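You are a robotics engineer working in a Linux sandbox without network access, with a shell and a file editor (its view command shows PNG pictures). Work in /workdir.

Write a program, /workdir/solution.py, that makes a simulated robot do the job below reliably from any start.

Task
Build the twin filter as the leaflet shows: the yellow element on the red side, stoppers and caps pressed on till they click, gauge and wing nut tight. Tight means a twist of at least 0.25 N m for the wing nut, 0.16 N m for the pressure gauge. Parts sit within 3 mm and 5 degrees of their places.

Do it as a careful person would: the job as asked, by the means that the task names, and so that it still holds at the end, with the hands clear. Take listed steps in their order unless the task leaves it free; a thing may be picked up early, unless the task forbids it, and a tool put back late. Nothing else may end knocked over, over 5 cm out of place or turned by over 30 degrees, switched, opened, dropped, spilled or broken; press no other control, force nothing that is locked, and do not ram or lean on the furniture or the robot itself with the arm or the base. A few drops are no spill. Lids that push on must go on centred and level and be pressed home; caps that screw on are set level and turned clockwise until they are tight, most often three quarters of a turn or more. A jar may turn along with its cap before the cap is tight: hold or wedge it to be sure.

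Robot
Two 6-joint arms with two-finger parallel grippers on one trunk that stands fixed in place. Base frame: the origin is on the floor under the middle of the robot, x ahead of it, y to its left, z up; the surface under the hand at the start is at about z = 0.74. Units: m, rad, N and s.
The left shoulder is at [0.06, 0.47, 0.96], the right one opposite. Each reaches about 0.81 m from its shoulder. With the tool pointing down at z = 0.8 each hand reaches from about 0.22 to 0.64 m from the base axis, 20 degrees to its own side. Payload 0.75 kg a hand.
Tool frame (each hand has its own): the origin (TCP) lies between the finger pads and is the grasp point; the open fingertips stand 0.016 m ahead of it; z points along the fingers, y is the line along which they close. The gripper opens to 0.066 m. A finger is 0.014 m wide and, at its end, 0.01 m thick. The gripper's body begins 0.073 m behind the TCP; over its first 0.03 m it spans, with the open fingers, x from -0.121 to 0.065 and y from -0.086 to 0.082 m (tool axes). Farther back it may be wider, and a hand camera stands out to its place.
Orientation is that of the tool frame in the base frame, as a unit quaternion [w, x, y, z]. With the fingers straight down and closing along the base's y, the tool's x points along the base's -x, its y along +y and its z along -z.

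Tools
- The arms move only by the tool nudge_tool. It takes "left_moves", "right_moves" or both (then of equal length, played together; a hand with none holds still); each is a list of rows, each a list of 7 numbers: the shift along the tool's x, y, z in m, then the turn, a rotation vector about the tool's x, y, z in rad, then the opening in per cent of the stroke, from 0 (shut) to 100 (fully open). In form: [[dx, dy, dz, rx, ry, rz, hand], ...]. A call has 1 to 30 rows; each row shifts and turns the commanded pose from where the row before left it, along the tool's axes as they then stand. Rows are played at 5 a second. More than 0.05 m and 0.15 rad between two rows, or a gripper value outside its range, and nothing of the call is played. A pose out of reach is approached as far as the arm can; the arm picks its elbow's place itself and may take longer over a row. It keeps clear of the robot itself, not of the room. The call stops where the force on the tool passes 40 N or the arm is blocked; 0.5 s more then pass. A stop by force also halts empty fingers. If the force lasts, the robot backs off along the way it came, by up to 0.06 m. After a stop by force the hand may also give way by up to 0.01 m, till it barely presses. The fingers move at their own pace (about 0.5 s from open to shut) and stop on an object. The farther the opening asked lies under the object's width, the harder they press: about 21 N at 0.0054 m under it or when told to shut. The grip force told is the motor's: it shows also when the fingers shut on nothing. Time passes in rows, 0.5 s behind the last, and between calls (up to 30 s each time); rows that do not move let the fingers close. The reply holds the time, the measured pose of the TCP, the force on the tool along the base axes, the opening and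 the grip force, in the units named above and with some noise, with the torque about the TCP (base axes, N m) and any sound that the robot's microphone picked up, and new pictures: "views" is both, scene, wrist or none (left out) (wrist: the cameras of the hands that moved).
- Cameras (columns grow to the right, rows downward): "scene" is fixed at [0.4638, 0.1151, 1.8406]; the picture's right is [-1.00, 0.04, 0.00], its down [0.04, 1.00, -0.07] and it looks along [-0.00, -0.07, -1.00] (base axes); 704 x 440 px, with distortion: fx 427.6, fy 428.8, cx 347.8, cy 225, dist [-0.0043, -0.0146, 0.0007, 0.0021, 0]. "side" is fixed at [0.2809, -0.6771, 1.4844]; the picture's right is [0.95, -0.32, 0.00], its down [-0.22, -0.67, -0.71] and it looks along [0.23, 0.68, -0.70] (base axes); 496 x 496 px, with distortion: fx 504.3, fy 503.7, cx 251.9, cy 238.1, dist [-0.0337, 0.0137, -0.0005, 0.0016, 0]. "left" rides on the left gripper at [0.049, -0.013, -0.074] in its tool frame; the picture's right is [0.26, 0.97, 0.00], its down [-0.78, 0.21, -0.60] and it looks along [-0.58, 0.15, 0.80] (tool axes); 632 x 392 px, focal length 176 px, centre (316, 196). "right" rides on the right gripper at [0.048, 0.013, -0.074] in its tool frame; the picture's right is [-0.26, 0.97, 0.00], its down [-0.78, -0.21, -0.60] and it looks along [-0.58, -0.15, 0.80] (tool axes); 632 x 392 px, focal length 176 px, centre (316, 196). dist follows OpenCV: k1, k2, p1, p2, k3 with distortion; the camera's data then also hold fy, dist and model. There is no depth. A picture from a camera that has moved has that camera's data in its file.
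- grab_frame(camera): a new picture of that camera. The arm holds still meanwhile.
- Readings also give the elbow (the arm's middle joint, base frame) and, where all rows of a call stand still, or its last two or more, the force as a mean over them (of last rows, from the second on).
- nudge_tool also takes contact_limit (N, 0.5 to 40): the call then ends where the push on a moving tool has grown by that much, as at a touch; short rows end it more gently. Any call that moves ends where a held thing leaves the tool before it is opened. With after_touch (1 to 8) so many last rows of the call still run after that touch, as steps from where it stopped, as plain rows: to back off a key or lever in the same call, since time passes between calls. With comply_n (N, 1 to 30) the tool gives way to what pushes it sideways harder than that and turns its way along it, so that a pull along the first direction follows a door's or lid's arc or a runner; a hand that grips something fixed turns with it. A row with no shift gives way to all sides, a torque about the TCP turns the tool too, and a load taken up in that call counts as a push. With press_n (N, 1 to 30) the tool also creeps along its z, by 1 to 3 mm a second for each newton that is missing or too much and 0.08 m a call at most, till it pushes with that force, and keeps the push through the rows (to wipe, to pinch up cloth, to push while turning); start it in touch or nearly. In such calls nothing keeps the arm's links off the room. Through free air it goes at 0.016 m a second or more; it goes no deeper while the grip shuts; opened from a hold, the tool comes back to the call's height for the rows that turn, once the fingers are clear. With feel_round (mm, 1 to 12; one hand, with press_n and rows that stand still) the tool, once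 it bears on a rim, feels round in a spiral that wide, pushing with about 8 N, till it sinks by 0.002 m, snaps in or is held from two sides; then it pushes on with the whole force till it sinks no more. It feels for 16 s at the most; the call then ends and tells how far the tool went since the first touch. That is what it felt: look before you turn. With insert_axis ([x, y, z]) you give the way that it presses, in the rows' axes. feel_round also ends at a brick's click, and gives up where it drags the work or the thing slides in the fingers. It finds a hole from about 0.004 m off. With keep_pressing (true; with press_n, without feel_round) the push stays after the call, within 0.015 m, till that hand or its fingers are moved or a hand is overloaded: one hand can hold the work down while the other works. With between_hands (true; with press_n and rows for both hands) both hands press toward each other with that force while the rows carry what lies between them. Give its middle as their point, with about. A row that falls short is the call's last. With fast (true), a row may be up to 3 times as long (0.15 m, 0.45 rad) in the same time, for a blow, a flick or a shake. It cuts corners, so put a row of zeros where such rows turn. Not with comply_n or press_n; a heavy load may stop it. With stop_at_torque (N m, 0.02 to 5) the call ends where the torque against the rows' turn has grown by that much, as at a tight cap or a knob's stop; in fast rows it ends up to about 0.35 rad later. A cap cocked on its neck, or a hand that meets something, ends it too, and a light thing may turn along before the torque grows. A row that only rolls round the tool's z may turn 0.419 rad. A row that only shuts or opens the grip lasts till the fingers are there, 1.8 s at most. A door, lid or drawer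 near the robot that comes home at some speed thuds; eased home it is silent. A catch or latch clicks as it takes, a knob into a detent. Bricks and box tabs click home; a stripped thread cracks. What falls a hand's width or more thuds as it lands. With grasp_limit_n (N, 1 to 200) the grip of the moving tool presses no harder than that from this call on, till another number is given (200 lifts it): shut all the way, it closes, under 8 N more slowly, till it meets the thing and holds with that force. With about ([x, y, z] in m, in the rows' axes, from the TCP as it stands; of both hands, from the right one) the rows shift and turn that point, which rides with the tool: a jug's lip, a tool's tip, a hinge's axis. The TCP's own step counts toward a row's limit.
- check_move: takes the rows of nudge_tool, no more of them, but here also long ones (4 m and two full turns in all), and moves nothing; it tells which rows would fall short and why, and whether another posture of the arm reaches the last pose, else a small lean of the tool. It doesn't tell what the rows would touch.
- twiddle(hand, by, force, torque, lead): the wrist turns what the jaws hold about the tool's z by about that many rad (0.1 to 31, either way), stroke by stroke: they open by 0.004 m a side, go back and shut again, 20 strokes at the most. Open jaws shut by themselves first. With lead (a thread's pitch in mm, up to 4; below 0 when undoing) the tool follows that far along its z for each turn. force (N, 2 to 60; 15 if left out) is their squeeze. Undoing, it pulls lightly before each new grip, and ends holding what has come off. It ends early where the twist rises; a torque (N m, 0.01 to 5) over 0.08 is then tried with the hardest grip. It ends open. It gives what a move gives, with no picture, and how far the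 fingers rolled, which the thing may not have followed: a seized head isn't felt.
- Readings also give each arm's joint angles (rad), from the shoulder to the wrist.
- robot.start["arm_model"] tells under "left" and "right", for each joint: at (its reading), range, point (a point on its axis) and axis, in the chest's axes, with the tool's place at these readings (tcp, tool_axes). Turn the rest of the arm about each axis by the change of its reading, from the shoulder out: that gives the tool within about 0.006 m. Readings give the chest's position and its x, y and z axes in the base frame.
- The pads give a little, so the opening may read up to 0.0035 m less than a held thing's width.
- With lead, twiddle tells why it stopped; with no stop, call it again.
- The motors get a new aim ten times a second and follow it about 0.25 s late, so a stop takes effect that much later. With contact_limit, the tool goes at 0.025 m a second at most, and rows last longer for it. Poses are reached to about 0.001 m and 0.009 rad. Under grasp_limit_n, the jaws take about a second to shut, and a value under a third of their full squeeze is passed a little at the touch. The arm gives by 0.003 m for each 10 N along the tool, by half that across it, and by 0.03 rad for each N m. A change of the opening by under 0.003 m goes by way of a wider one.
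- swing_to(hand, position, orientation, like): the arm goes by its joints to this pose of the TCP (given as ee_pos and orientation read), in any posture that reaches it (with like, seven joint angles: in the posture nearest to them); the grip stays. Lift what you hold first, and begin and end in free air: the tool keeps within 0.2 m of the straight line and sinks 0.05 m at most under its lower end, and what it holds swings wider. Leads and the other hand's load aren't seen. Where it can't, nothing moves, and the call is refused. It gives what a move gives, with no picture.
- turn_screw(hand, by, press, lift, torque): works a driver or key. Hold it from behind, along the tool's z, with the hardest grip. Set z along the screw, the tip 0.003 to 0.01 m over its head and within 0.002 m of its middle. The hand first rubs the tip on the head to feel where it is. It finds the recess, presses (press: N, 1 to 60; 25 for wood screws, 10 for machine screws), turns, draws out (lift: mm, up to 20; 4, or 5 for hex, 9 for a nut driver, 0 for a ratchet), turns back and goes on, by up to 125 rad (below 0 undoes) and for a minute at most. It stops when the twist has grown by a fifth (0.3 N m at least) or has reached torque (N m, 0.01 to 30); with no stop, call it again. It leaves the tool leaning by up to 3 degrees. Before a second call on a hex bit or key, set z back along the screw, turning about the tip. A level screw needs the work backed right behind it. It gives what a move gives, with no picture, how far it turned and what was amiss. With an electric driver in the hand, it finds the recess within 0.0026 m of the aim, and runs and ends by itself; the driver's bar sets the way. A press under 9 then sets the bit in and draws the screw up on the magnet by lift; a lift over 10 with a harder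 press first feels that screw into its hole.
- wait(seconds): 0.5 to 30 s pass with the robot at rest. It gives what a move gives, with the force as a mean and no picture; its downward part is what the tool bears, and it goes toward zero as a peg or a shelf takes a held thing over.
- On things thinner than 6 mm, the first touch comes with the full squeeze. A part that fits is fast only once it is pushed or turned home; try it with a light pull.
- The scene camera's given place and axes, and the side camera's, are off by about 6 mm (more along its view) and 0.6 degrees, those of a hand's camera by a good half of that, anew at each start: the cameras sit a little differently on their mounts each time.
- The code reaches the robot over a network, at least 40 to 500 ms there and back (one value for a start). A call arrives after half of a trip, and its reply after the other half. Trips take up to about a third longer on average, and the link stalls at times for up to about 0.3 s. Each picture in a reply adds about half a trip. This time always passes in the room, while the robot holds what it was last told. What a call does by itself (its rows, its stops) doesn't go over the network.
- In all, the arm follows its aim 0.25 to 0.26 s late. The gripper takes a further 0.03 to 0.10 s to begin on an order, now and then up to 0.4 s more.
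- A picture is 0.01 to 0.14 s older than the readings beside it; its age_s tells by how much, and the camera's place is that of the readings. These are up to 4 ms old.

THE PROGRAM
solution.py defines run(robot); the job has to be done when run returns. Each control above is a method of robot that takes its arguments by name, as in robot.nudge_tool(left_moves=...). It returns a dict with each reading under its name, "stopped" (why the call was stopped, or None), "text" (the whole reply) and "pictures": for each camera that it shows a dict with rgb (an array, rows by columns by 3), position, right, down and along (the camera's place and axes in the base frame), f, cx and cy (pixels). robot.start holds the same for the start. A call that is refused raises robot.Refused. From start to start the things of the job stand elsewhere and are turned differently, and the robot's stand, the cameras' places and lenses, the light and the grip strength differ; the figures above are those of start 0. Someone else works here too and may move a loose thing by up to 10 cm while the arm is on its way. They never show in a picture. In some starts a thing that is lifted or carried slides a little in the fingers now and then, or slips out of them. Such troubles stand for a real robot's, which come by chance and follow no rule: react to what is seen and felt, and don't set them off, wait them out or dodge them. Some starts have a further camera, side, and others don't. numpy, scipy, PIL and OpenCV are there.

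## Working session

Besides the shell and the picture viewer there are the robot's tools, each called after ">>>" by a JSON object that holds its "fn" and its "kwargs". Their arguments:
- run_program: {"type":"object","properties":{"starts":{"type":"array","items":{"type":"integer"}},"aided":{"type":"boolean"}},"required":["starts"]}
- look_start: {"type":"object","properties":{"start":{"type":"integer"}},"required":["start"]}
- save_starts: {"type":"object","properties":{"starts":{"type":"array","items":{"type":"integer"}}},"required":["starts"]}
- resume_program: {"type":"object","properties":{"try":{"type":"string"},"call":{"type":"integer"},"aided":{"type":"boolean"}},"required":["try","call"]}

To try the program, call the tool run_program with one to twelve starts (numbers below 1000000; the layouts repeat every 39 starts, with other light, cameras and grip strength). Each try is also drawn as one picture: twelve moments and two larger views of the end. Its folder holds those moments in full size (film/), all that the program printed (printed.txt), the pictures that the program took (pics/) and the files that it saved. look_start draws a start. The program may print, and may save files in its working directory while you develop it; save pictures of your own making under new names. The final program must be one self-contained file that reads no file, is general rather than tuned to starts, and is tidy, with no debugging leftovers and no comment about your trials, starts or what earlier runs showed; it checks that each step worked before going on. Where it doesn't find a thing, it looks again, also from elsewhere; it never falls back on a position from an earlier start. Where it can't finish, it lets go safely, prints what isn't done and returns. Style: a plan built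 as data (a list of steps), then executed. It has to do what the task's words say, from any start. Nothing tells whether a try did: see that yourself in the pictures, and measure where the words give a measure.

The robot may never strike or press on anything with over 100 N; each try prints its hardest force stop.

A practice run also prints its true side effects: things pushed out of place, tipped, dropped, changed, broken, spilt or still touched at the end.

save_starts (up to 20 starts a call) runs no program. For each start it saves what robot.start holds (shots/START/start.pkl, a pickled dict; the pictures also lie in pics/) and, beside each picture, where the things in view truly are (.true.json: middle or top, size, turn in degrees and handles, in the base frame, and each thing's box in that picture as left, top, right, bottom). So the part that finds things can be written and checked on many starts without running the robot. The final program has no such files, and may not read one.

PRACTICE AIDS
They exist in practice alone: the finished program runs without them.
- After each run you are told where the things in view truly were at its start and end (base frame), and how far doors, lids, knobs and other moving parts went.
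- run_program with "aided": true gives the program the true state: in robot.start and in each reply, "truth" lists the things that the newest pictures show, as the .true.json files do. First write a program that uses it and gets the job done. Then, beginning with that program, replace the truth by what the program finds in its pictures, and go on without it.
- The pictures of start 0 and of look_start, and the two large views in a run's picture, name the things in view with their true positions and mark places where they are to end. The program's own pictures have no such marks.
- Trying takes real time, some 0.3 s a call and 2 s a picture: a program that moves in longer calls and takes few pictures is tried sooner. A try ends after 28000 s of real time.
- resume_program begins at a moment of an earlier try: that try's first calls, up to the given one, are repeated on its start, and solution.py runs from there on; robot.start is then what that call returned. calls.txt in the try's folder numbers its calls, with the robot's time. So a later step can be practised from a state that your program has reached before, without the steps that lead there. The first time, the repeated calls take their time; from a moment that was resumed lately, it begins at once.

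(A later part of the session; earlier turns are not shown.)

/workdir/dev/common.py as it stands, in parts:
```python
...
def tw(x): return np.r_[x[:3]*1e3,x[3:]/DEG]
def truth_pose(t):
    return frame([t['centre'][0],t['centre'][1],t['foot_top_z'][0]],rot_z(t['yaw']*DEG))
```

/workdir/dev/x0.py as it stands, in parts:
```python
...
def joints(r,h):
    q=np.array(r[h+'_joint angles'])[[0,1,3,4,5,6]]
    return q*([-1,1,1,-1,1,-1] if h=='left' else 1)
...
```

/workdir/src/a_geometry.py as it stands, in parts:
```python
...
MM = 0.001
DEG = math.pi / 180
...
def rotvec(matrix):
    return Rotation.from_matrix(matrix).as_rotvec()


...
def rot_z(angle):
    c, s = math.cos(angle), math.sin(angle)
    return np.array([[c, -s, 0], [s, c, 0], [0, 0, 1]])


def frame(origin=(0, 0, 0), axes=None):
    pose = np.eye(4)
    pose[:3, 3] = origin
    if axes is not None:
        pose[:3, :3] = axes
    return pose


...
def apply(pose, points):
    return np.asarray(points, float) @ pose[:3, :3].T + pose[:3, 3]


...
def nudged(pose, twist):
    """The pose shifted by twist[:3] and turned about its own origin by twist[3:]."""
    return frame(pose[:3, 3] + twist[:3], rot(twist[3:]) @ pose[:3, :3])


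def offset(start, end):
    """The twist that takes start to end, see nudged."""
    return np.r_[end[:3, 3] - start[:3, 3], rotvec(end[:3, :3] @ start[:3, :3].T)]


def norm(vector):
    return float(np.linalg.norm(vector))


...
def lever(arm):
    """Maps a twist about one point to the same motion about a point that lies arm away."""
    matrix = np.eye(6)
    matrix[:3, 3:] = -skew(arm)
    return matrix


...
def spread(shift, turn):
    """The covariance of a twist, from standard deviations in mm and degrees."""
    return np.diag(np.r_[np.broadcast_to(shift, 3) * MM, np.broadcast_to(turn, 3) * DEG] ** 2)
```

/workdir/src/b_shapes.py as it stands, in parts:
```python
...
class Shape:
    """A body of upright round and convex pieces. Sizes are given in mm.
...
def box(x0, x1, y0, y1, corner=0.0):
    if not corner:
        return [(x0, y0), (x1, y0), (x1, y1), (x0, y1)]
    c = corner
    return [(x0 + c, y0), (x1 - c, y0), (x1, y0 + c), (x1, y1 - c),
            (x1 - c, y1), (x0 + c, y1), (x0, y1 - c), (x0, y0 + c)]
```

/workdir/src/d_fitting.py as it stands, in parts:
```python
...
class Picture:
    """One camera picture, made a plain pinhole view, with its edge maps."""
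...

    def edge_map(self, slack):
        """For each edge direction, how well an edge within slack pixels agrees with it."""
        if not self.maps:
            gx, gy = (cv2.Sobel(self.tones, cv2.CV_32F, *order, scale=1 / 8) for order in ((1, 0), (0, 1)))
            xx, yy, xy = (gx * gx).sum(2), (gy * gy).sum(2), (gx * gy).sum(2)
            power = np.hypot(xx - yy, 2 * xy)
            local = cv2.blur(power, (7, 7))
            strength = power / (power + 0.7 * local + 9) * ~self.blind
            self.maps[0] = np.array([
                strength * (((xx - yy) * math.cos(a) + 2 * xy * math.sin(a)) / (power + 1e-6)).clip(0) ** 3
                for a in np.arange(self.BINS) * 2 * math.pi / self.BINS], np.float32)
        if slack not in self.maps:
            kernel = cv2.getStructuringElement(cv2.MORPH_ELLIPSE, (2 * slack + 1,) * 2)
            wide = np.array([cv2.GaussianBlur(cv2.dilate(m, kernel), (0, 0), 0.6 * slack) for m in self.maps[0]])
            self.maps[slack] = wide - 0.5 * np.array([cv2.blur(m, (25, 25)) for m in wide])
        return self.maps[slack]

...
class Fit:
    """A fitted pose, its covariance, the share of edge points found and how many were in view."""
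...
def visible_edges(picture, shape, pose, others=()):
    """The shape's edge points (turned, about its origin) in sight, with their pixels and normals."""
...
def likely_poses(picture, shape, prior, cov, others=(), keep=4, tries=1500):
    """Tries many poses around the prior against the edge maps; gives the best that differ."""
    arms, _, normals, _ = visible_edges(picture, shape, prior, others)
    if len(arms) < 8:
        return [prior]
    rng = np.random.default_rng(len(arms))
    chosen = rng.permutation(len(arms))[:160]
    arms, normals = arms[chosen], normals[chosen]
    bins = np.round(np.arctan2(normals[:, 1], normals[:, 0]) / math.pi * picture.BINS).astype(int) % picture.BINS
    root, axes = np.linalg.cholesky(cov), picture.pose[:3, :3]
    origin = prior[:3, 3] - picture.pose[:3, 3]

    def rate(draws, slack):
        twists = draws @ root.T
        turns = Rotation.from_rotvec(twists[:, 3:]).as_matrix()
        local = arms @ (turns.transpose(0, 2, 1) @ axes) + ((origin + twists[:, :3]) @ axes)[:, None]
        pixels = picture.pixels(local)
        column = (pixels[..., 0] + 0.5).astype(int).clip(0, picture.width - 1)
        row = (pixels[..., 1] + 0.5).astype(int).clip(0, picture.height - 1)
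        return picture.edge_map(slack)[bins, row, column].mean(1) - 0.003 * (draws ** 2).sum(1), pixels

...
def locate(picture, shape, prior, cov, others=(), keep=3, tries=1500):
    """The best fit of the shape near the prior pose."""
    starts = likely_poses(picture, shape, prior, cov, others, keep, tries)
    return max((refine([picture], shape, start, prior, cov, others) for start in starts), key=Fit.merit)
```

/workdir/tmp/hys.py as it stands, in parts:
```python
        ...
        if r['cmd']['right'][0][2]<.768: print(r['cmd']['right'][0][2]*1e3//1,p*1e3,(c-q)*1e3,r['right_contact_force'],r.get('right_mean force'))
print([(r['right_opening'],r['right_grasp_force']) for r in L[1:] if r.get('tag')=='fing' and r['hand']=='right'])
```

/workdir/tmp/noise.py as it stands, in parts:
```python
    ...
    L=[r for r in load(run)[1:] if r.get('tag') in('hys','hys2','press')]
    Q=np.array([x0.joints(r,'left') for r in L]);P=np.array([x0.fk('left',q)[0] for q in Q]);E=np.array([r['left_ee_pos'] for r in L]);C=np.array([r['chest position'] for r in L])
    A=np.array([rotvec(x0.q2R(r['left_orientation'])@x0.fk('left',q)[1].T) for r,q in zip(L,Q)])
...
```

View /workdir/tmp/c.png

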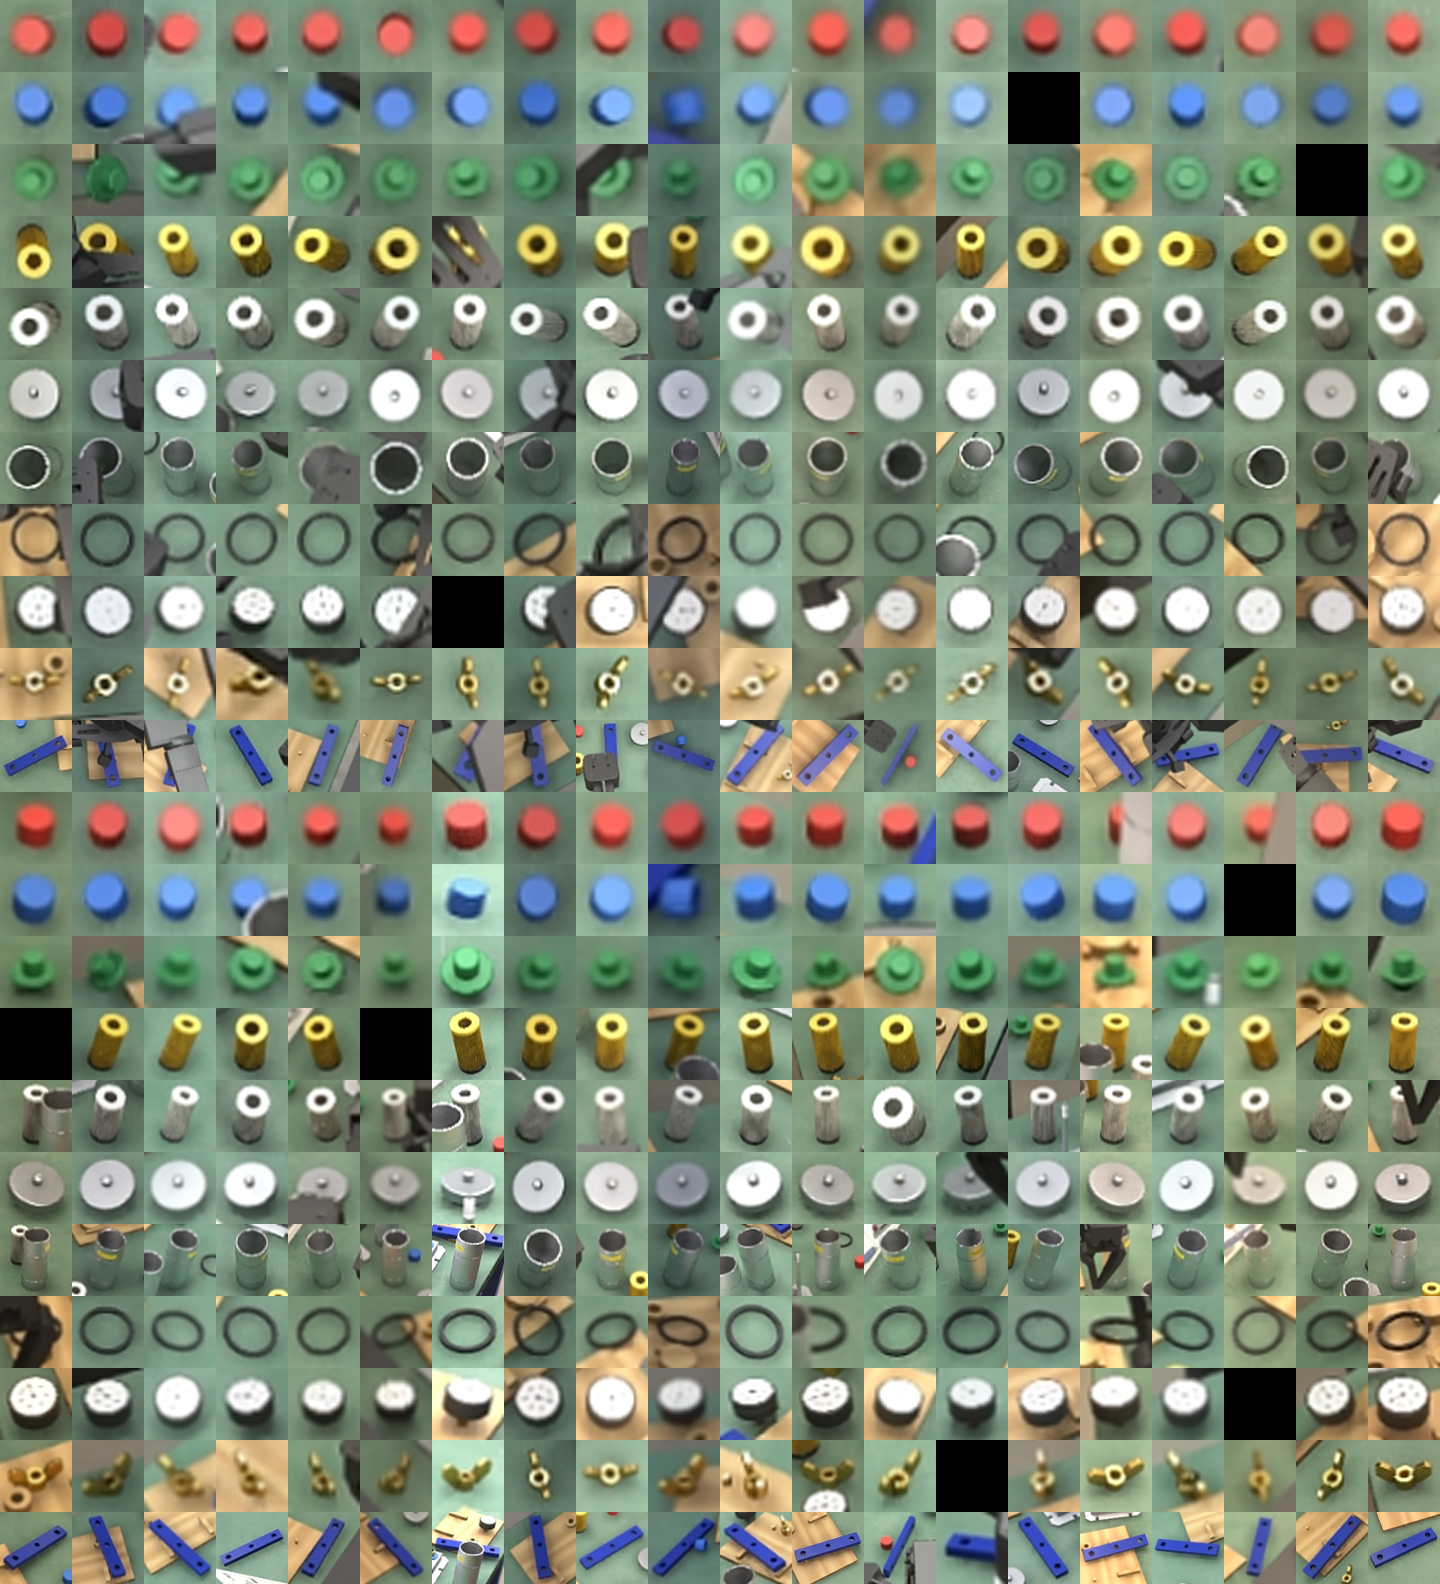

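```bash
cd /workdir
cat > src/c_arm.py <<'E'
from b_shapes import *  #dev


# ---------------------------------------------------------------- the arms

SHOULDER = np.array([0.06, 0.47, 0.0])
UPPER_ARM = np.array([0.0596, 0.0, 0.3])
FOREARM = 0.3
HAND = 0.1997
STROKE = 0.066
JOINT_LOW = np.array([-2.9, -1.7, 0.42, -2.9, 0.1, -2.97])
JOINT_HIGH = np.array([2.9, 1.17, 2.95, 2.9, 2.14, 2.97])
STIFFNESS = np.array([43.0, 265.0, 227.0, 10.0, 37.0, 10.4])
LINK_WEIGHTS = (7.8, 10.9, 11.3)
ROW_SHIFT, ROW_TURN, MOST_ROWS = 0.045, 0.14, 30


class Trouble(Exception):
    """A step did not go as planned; it may be tried again."""


def turns(axis, angles):
    """A stack of rotations about one of the coordinate axes."""
    cos, sin = np.cos(angles), np.sin(angles)
    a, b = (axis + 1) % 3, (axis + 2) % 3
    stack = np.zeros(np.shape(angles) + (3, 3))
    stack[..., axis, axis] = 1
    stack[..., a, a], stack[..., a, b], stack[..., b, a], stack[..., b, b] = cos, -sin, sin, cos
    return stack


def frames(origins, axes):
    origins = np.asarray(origins, float)
    stack = np.zeros(np.broadcast_shapes(origins.shape[:-1], axes.shape[:-2]) + (4, 4))
    stack[..., :3, :3], stack[..., :3, 3], stack[..., 3, 3] = axes, origins, 1
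    return stack


def pointing(azimuth, lean):
    """Tool axes for fingers that point down, leaning towards the azimuth, and close level."""
    return turns(2, azimuth) @ np.diag([-1.0, 1.0, -1.0]) @ turns(1, -np.asarray(lean, float))


class Linkage:
    """The geometry of one arm. Joint vectors and poses may come in stacks."""

    def __init__(self, shoulder):
        self.shoulder = shoulder

    def links(self, joints):
        """Elbow, wrist, tool pose and the six joint axes."""
        chain, axes = np.eye(3), []
        for index, axis in enumerate((2, 1, 1, 2, 1, 2)):
            chain = chain @ turns(axis, joints[..., index])
            axes.append(chain[..., axis])
            if index == 1:
                elbow = self.shoulder + chain @ UPPER_ARM
        wrist = elbow + FOREARM * axes[3]
        return elbow, wrist, frames(wrist + HAND * axes[5], chain), np.stack(axes, -2)

    def forward(self, joints):
        return self.links(joints)[2]

    def inverse(self, poses):
        """Joint angles for tool poses, elbow up; a wrist out of reach gives a straight elbow."""
        x, y, z = np.moveaxis(poses[..., :3, 3] - HAND * poses[..., :3, 2] - self.shoulder, -1, 0)
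        upper, kink = norm(UPPER_ARM), math.atan2(UPPER_ARM[0], UPPER_ARM[2])
        bend = np.arccos(((x * x + y * y + z * z - upper ** 2 - FOREARM ** 2) / (2 * upper * FOREARM)).clip(-1, 1))
        waist = np.arctan2(y, x)
        lift = np.arctan2(np.hypot(x, y), z) - np.arctan2(FOREARM * np.sin(bend), upper + FOREARM * np.cos(bend))
        rest = np.swapaxes(turns(2, waist) @ turns(1, lift + bend), -1, -2) @ poses[..., :3, :3]
        return np.stack([waist, lift - kink, bend + kink, np.arctan2(rest[..., 1, 2], rest[..., 0, 2]),
                         np.arccos(rest[..., 2, 2].clip(-1, 1)), np.arctan2(rest[..., 2, 1], -rest[..., 2, 0])], -1)

    def jacobian(self, joints):
        """The tool's twist for each joint's turn, one joint a column."""
        elbow, wrist, tool, axes = self.links(joints)
        pivots = np.array([self.shoulder, self.shoulder, elbow, wrist, wrist, wrist])
        return np.c_[np.cross(axes, tool[:3, 3] - pivots), axes].T

    def burden(self, joints):
        """The torque of the arm's own weight on each joint."""
        elbow, wrist, tool, axes = self.links(joints)
        pivots = np.array([self.shoulder, self.shoulder, elbow, wrist, wrist, wrist])
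        centres = (0.24 * self.shoulder + 0.76 * elbow, (elbow + wrist) / 2, apply(tool, (-0.01, 0, -0.11)))
        torque = np.zeros(6)
        for centre, weight, carriers in zip(centres, LINK_WEIGHTS, (2, 3, 6)):
            torque[:carriers] -= weight * np.cross(axes, centre - pivots)[:carriers, 2]
        return torque


class Play:
    """Learns how far each joint's command has to lead the joint, for sag and for friction.

    The lead is: drift + sag * load + sense * (friction + growth * |load|). A Kalman filter keeps
    these terms, and with them the error of the commanded pose, which the robot does not tell.
    """

    def __init__(self):
        drift, sag = [0, 0, 5e-3, 0, 0, 0], [0, -0.5, -0.5, -0.1, -0.1, 0]
        friction, growth = [3.5e-3, 12e-3, 4e-3, 3.5e-3, 4.5e-3, 3.5e-3], [0, 0.25, 0.3, 0.1, 0.1, 0]
        self.terms = np.r_[drift, sag, friction, growth]
        doubt = np.r_[[0.002] * 3, [0.01] * 3, [3e-3] * 6, [0.2] * 6, 1e-3, 4e-3, 3e-3, [1.5e-3] * 3, [0.1] * 6]
        self.cov = np.diag(doubt ** 2)

    @staticmethod
    def basis(load, sense):
        return np.hstack([np.eye(6), np.diag(load), np.diag(sense), np.diag(sense * np.abs(load))])

    def lead(self, load, sense):
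        return self.basis(load, sense) @ self.terms

    def forget_command(self):
        self.cov[:6], self.cov[:, :6] = 0, 0
        self.cov[:6, :6] = spread(1.5, 0.3)

    def learn(self, lead, load, sense, travel, jacobian):
        """Takes in the lead seen after a free move; gives the twist by which the command is off."""
        self.cov[6:12, 6:12] += np.eye(6) * 3e-3 ** 2 * min(1.0, 0.02 + norm(travel))
        basis = self.basis(load, sense)
        rows = np.hstack([-np.linalg.inv(jacobian), basis])
        scatter = np.where(np.abs(travel) > 2e-3, 2e-3, 6e-3)
        gain = self.cov @ rows.T @ np.linalg.inv(rows @ self.cov @ rows.T + np.diag(scatter ** 2))
        change = gain @ (lead - basis @ self.terms)
        self.cov -= gain @ rows @ self.cov
        self.terms += change[6:]
        return change[:6]


class Arm:
    """Moves one arm along joint paths. Joints and poses are the true ones: readings plus offsets."""

    def __init__(self, robot, side):
        self.robot, self.side = robot, side
        sign = 1 if side == "left" else -1
        self.linkage = Linkage(np.round(robot.start["chest position"], 2) + SHOULDER * (1, sign, 1))
        self.signs = np.array([-sign, 1, 1, -sign, 1, -sign])
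        right, down = np.array([0.256 * sign, 0.9667, 0]), np.array([-0.7757, 0.2056 * sign, -0.5966])
        axes = Rotation.from_matrix(np.array([right, down, np.cross(right, down)]).T).as_matrix()
        self.mount = frame((0.0486, -0.013 * sign, -0.074), axes)
        self.offsets, self.sense, self.play = np.zeros(6), np.zeros(6), Play()
        self.jaws, self.heard = STROKE, []
        self.take(robot.start)
        self.command = self.linkage.forward(self.read)

    def take(self, reply):
        self.reply = reply
        self.read = np.array(reply[self.side + "_joint angles"])[[0, 1, 3, 4, 5, 6]] * self.signs
        self.opening = reply[self.side + "_opening"]
        self.heard += [line for line in reply["text"].lower().splitlines() if line.startswith("sound")]

    @property
    def joints(self):
        return self.read + self.offsets

    @property
    def pose(self):
        return self.linkage.forward(self.joints)

    def solve(self, poses):
        return self.linkage.inverse(poses)

    def room(self, joints):
        """How far the joints are from the nearest end of their ranges; below 0 out of reach."""
        read = joints - self.offsets
        return np.minimum(np.minimum(read - JOINT_LOW, JOINT_HIGH - read).min(-1), joints[..., 2] - JOINT_LOW[2])

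    def aim(self, joints, sense):
        """The joint command under which the arm comes to rest at these joints."""
        return joints - self.offsets + self.play.lead(self.linkage.burden(joints) / STIFFNESS, sense)

    def lag(self):
        """How far each joint stands behind its command, beyond its play."""
        return self.solve(self.command) - self.aim(self.joints, self.sense)

    def send(self, aims, **options):
        """Plays joint commands as rows of tool moves; a stop ends them with Trouble."""
        poses, last = [], self.command
        for goal in self.linkage.forward(np.array(aims)):
            twist = offset(last, goal)
            count = math.ceil(max(norm(twist[:3]) / ROW_SHIFT, norm(twist[3:]) / ROW_TURN, 1e-3))
            poses += [nudged(last, twist * (index + 1) / count) for index in range(count)]
            last = goal
        while poses:
            rows = []
            for pose in poses[:MOST_ROWS]:
                step, self.command = inverse(self.command) @ pose, pose
                rows.append([*map(float, step[:3, 3]), *map(float, rotvec(step[:3, :3])), 100 * self.jaws / STROKE])
            poses = poses[MOST_ROWS:]
            self.take(self.robot.nudge_tool(**{self.side + "_moves": rows}, views="none", **options))
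            if "out of reach" in self.reply["text"] and not self.reply["stopped"]:
                self.command = self.linkage.forward(self.aim(self.joints, self.sense))
                self.play.forget_command()
            if self.reply["stopped"]:
                self.command, self.sense = self.linkage.forward(self.read), np.zeros(6)
                self.play.forget_command()
                raise Trouble(f"the {self.side} arm was stopped: {self.reply['stopped']}")

    def follow(self, path, wrench=None, free=True, **options):
        """Goes through the joint waypoints, taking up each joint's play before it turns back.

        A wrench (force and torque about the TCP) is what the tool is to exert at the end.
        """
        start = here = self.joints
        aims = []
        for index, goal in enumerate(path):
            sense = np.where(np.abs(goal - here) > 1e-3, np.sign(goal - here), self.sense)
            if index == 0 and norm(sense - self.sense) > 0 and len(path) > 1:
                aims.append(self.aim(here, sense))
            self.sense, here = sense, goal
            aims.append(self.aim(goal, sense))
        if wrench is not None:
            aims[-1] = aims[-1] + self.linkage.jacobian(here).T @ wrench / STIFFNESS
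        self.send(aims, **options)
        if free and wrench is None and np.abs(self.lag()).max() < 0.06:
            jacobian = lever(-self.pose[:3, 3] + self.linkage.shoulder) @ self.linkage.jacobian(self.read)
            load = self.linkage.burden(self.joints) / STIFFNESS
            twist = self.play.learn(self.solve(self.command) - self.read, load, self.sense, self.joints - start, jacobian)
            self.command = nudged(self.command, lever(self.command[:3, 3] - self.linkage.shoulder) @ twist)

    def line(self, goal, pitch=0.01, start=None):
        """Joint waypoints for a straight move of the tool."""
        start = self.pose if start is None else start
        twist = offset(start, goal)
        count = math.ceil(max(norm(twist[:3]), 0.15 * norm(twist[3:]), 1e-6) / pitch)
        return self.solve(np.array([nudged(start, twist * (index + 1) / count) for index in range(count)]))

    def glide(self, goal, pitch=0.01, **options):
        path = self.line(goal, pitch)
        if self.room(path).min() < -0.06:
            raise Trouble(f"the {self.side} arm cannot reach that far")
        self.follow(path, **options)

    def settle(self, goal, within=0.8 * MM, point=(0, 0, 0), tries=6):
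        """Corrects the pose till that point of the tool is where it should be; gives the miss."""
        for attempt in range(tries + 1):
            miss = norm(apply(goal, point) - apply(self.pose, point))
            if attempt == tries or (miss < within and norm(offset(self.pose, goal)[3:]) < 0.6 * DEG):
                return miss
            self.glide(goal)

    def grip(self, width, **options):
        """Opens or shuts the jaws where the arm stands and waits till they are there."""
        self.jaws = min(max(width, 0.0), STROKE)
        self.send([self.solve(self.command)] * 3, **options)
E
cat > src/e_parts.py <<'E'
from d_fitting import *  #dev


# ---------------------------------------------------------------- the things of the job

def base_shape():
    rounds = [(0, 17.8, 3.6, 0, 25.8, 180.4), (0, -36, 11.6, 5.6, 25.8, 37.3)]
    marks = [[(x, -55.7, z) for x, z in ((-44.8, 7.9), (44.8, 7.9), (44.8, 20.2), (-44.8, 20.2), (-44.8, 7.9))]]
    rim = [(0, 70), (69.4, 70), (69.4, 61.2), (76.8, 61.2), (76.8, 70), (111.7, 70), (122, 59.7), (122, 45.7),
           (113.2, 45.7), (113.2, 38.3), (122, 38.3), (122, 0)]
    for side in (-1, 1):
        rounds += [(58 * side, 17.8, *sizes) for sizes in ((20.7, 0, 25.8, 39.7), (18, 0, 42, 42), (7, 0, 42, 61.7))]
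        rounds += [(82 * side, -36, *sizes) for sizes in ((15.7, 0, 25.8, 28.2), (7.05, 0, 28.2, 39.9), (5.5, 4, 42.3, 42.3))]
        marks += [[(x * side, y * half, 4) for x, y in rim] for half in (-1, 1)]
    plate = [(x, y, z) for x, y in box(-122, 122, -70, 70, 10.3) for z in (0, 3.6)]
    return Shape(rounds, [(box(-104.5, 104.5, -55.7, 51.8), 5.8, 25.8)], marks, [plate])


@lru_cache(None)
def finger_shape(half_mm):
    """Both fingers, as they hide things from the hand's camera."""
    blade = [(8, 0, 16), (-1, 0, 16), (8, 2, 16), (-1, 2, 16), (19, 5, -37), (19, 23, -37), (-23, 6, -50),
             (-23, 25, -50), (19, 7, -58), (19, 25, -58), (-21, 7, -58), (-21, 25, -58)]
    knuckle = [(x, y, z) for x, z in ((19, -36), (27, -41), (30, -49), (27, -56), (19, -58)) for y in (5.5, 25)]
    root = [(x, y, z) for x in (-20, 20) for y in (7, 25) for z in (-58, -73)]
    lumps = [[(x, side * (half_mm + y), z) for x, y, z in lump] for lump in (blade, knuckle, root) for side in (-1, 1)]
    return Shape(marks=[[(8, half_mm, 16), (-1, half_mm, 16)]], lumps=lumps)


BASE = base_shape()
E
grep -h -i "sound\|click" -r runs/*/calls.txt | head -3; head -12 runs/006_start3/calls.txt | cut -c1-250
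```

```text
1 4.5 s nudge_tool
2 6.0 s nudge_tool
3 7.7 s nudge_tool
4 9.7 s nudge_tool
5 11.6 s nudge_tool
6 13.6 s nudge_tool
7 15.4 s nudge_tool
8 17.4 s nudge_tool
9 22.4 s nudge_tool
10 23.9 s nudge_tool
11 25.5 s nudge_tool
12 27.3 s nudge_tool
```

```bash
cd /workdir && cat >> src/d_fitting.py <<'E'


def scan(picture, shape, area, keep=6, period=2 * math.pi):
    """Finds a large upright thing on the table anywhere in the area (x0, x1, y0, y1)."""
    spots = np.mgrid[area[0]:area[1]:0.012, area[2]:area[3]:0.012, TABLE:TABLE + 1].reshape(3, -1).T
    edges, axes, best = picture.edge_map(3), picture.pose[:3, :3], []
    local = ((spots - picture.pose[:3, 3]) @ axes).astype(np.float32)
    for yaw in np.arange(0, period, 0.012 / shape.reach):
        arms, _, normals, _ = visible_edges(picture, shape, frame(spots.mean(0), rot_z(yaw)))
        chosen = np.linspace(0, len(arms) - 1, min(len(arms), 90)).astype(int)
        pixels = picture.pixels(local[:, None] + (arms[chosen] @ axes).astype(np.float32))
        scores = picture.sample(edges, pixels, picture.direction(normals[chosen])).mean(1)
        best += [(scores[index], frame(spots[index], rot_z(yaw))) for index in np.argsort(-scores)[:2]]
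    poses = []
    for _, pose in sorted(best, key=lambda entry: -entry[0]):
        apart = [offset(pose, other) for other in poses]
        if len(poses) < keep and all(norm(twist[:3]) + shape.reach * norm(twist[3:]) > 0.03 for twist in apart):
            poses.append(pose)
    fits = [locate(picture, shape, pose, spread((8, 8, 10), (0.6, 0.6, 3)), keep=2, tries=500) for pose in poses]
    return max(fits, key=Fit.merit)
E
python3 - <<'E'
import re
p='/workdir/src/d_fitting.py';s=open(p).read()
s=s.replace('''    def edge_map(self, slack):''','''    def sample(self, maps, pixels, layers):
        """The maps' values at the pixels, each from its own layer."""
        column = (pixels[..., 0] + 0.5).astype(int).clip(0, self.width - 1)
        row = (pixels[..., 1] + 0.5).astype(int).clip(0, self.height - 1)
        return maps[layers, row, column]

    def direction(self, normals):
        return np.round(np.arctan2(normals[:, 1], normals[:, 0]) / math.pi * self.BINS).astype(int) % self.BINS

    def edge_map(self, slack):''')
s=s.replace('''    arms, normals = arms[chosen], normals[chosen]
    bins = np.round(np.arctan2(normals[:, 1], normals[:, 0]) / math.pi * picture.BINS).astype(int) % picture.BINS
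''','''    arms, bins = arms[chosen], picture.direction(normals[chosen])
''')
s=s.replace('''        column = (pixels[..., 0] + 0.5).astype(int).clip(0, picture.width - 1)
        row = (pixels[..., 1] + 0.5).astype(int).clip(0, picture.height - 1)
        return picture.edge_map(slack)[bins, row, column].mean(1) - 0.003 * (draws ** 2).sum(1), pixels''','''        return picture.sample(picture.edge_map(slack), pixels, bins).mean(1) - 0.003 * (draws ** 2).sum(1), pixels''')
s=s.replace("from b_shapes import *  #dev","from c_arm import *  #dev")
open(p,'w').write(s)
E
cat > tmp/t_scan.py <<'E'
import sys,json,time; sys.path[:0]=['dev']
from common import *
from e_parts import *
for k in range(0,39):
    s=pickle.load(open(f'shots/{k}/start.pkl','rb'));T=json.load(open(f'shots/{k}/pics/000_scene.true.json'))['things'][0]
    t=time.time();pic=Picture(s['pictures']['scene']);f=scan(pic,BASE,(.24,.66,-.36,.36))
    e=tw(offset(truth_pose(T),f.pose))
    print(k,'%.2f %d'%(f.score,f.count),np.round(e).astype(int),'%.1fs'%(time.time()-t),end=' | ' if k%3<2 else '\n')
E
python3 tmp/t_scan.py
```

```text
0 0.65 994 [11 -5  8  0  0  0] 3.4s | 1 0.66 1023 [-9  5 -3  0  0  1] 2.6s | 2 0.73 1027 [11 -3 -8  0  0 -1] 2.9s
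3 0.65 1031 [-3 -2  2  0  0  0] 2.6s | 4 0.66 1009 [ 0 10 -1  0  0  1] 2.6s | 5 0.61 965 [19 -8 11  0 -1  0] 2.5s
6 0.31 1029 [ -12 -298   -3    0    0  -14] 2.6s | 7 0.60 1021 [11  0 11  0  0  1] 3.2s | 8 0.40 1042 [-1 -4  1  0  1  0] 2.6s
9 0.61 1040 [-5 -6  9  0  0  0] 3.0s | 10 0.63 1018 [  3 -17   0   0   0   1] 2.5s | 11 0.40 1055 [7 5 2 0 0 1] 2.2s
12 0.60 1039 [2 4 5 0 0 0] 2.2s | 13 0.70 1024 [-6 -2 -8  0  0 -1] 2.2s | 14 0.62 1044 [-3 -6  1  0  0  0] 2.2s
15 0.68 975 [ 0  0 -3  0  0  0] 2.1s | 16 0.58 1042 [  6 -12   2  -1   0   1] 1.9s | 17 0.65 1035 [-8 -4 10  0  0  0] 1.9s
18 0.43 1042 [-8 -3 -4  0  0  1] 1.9s | 19 0.70 1034 [ 8 -6  1  0  0 -1] 2.2s | 20 0.44 1005 [-4 16  5  0  0  0] 1.7s
21 0.63 1042 [-5  1 -1  0  0  0] 3.2s | 22 0.45 1059 [-1 -7  5  0  0  1] 3.0s | 23 0.64 1050 [14 11 12  0  0  0] 2.1s
24 0.61 1026 [-7 15 14  0  0  0] 2.1s | 25 0.52 1046 [ 8  1 -4  0  0  0] 2.5s | 26 0.65 999 [  7 -11  -6   0   0  -1] 2.2s
27 0.65 1046 [-1 -2  7  0  0  0] 3.7s | 28 0.65 1044 [ 4  8 -5  0  0  0] 3.5s | 29 0.61 1041 [0 0 1 0 0 0] 3.7s
30 0.63 999 [-3 -8 -8  0  0  0] 2.4s | 31 0.65 1043 [ 5 -2 -9  0  0  0] 3.0s | 32 0.64 1046 [ 1  7 10  0  0 -1] 2.3s
33 0.52 1015 [-3 -9  4  0  0  0] 2.4s | 34 0.68 1004 [11  8 13  0  0 -1] 2.4s | 35 0.74 1056 [-8  3  4  0  0  0] 2.7s
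36 0.53 1021 [18  0  4  0  0  0] 2.6s | 37 0.63 1061 [-12  -1  10   0   0   0] 2.7s | 38 0.67 1039 [ 6 -6  0  0  0  0] 2.0s
```

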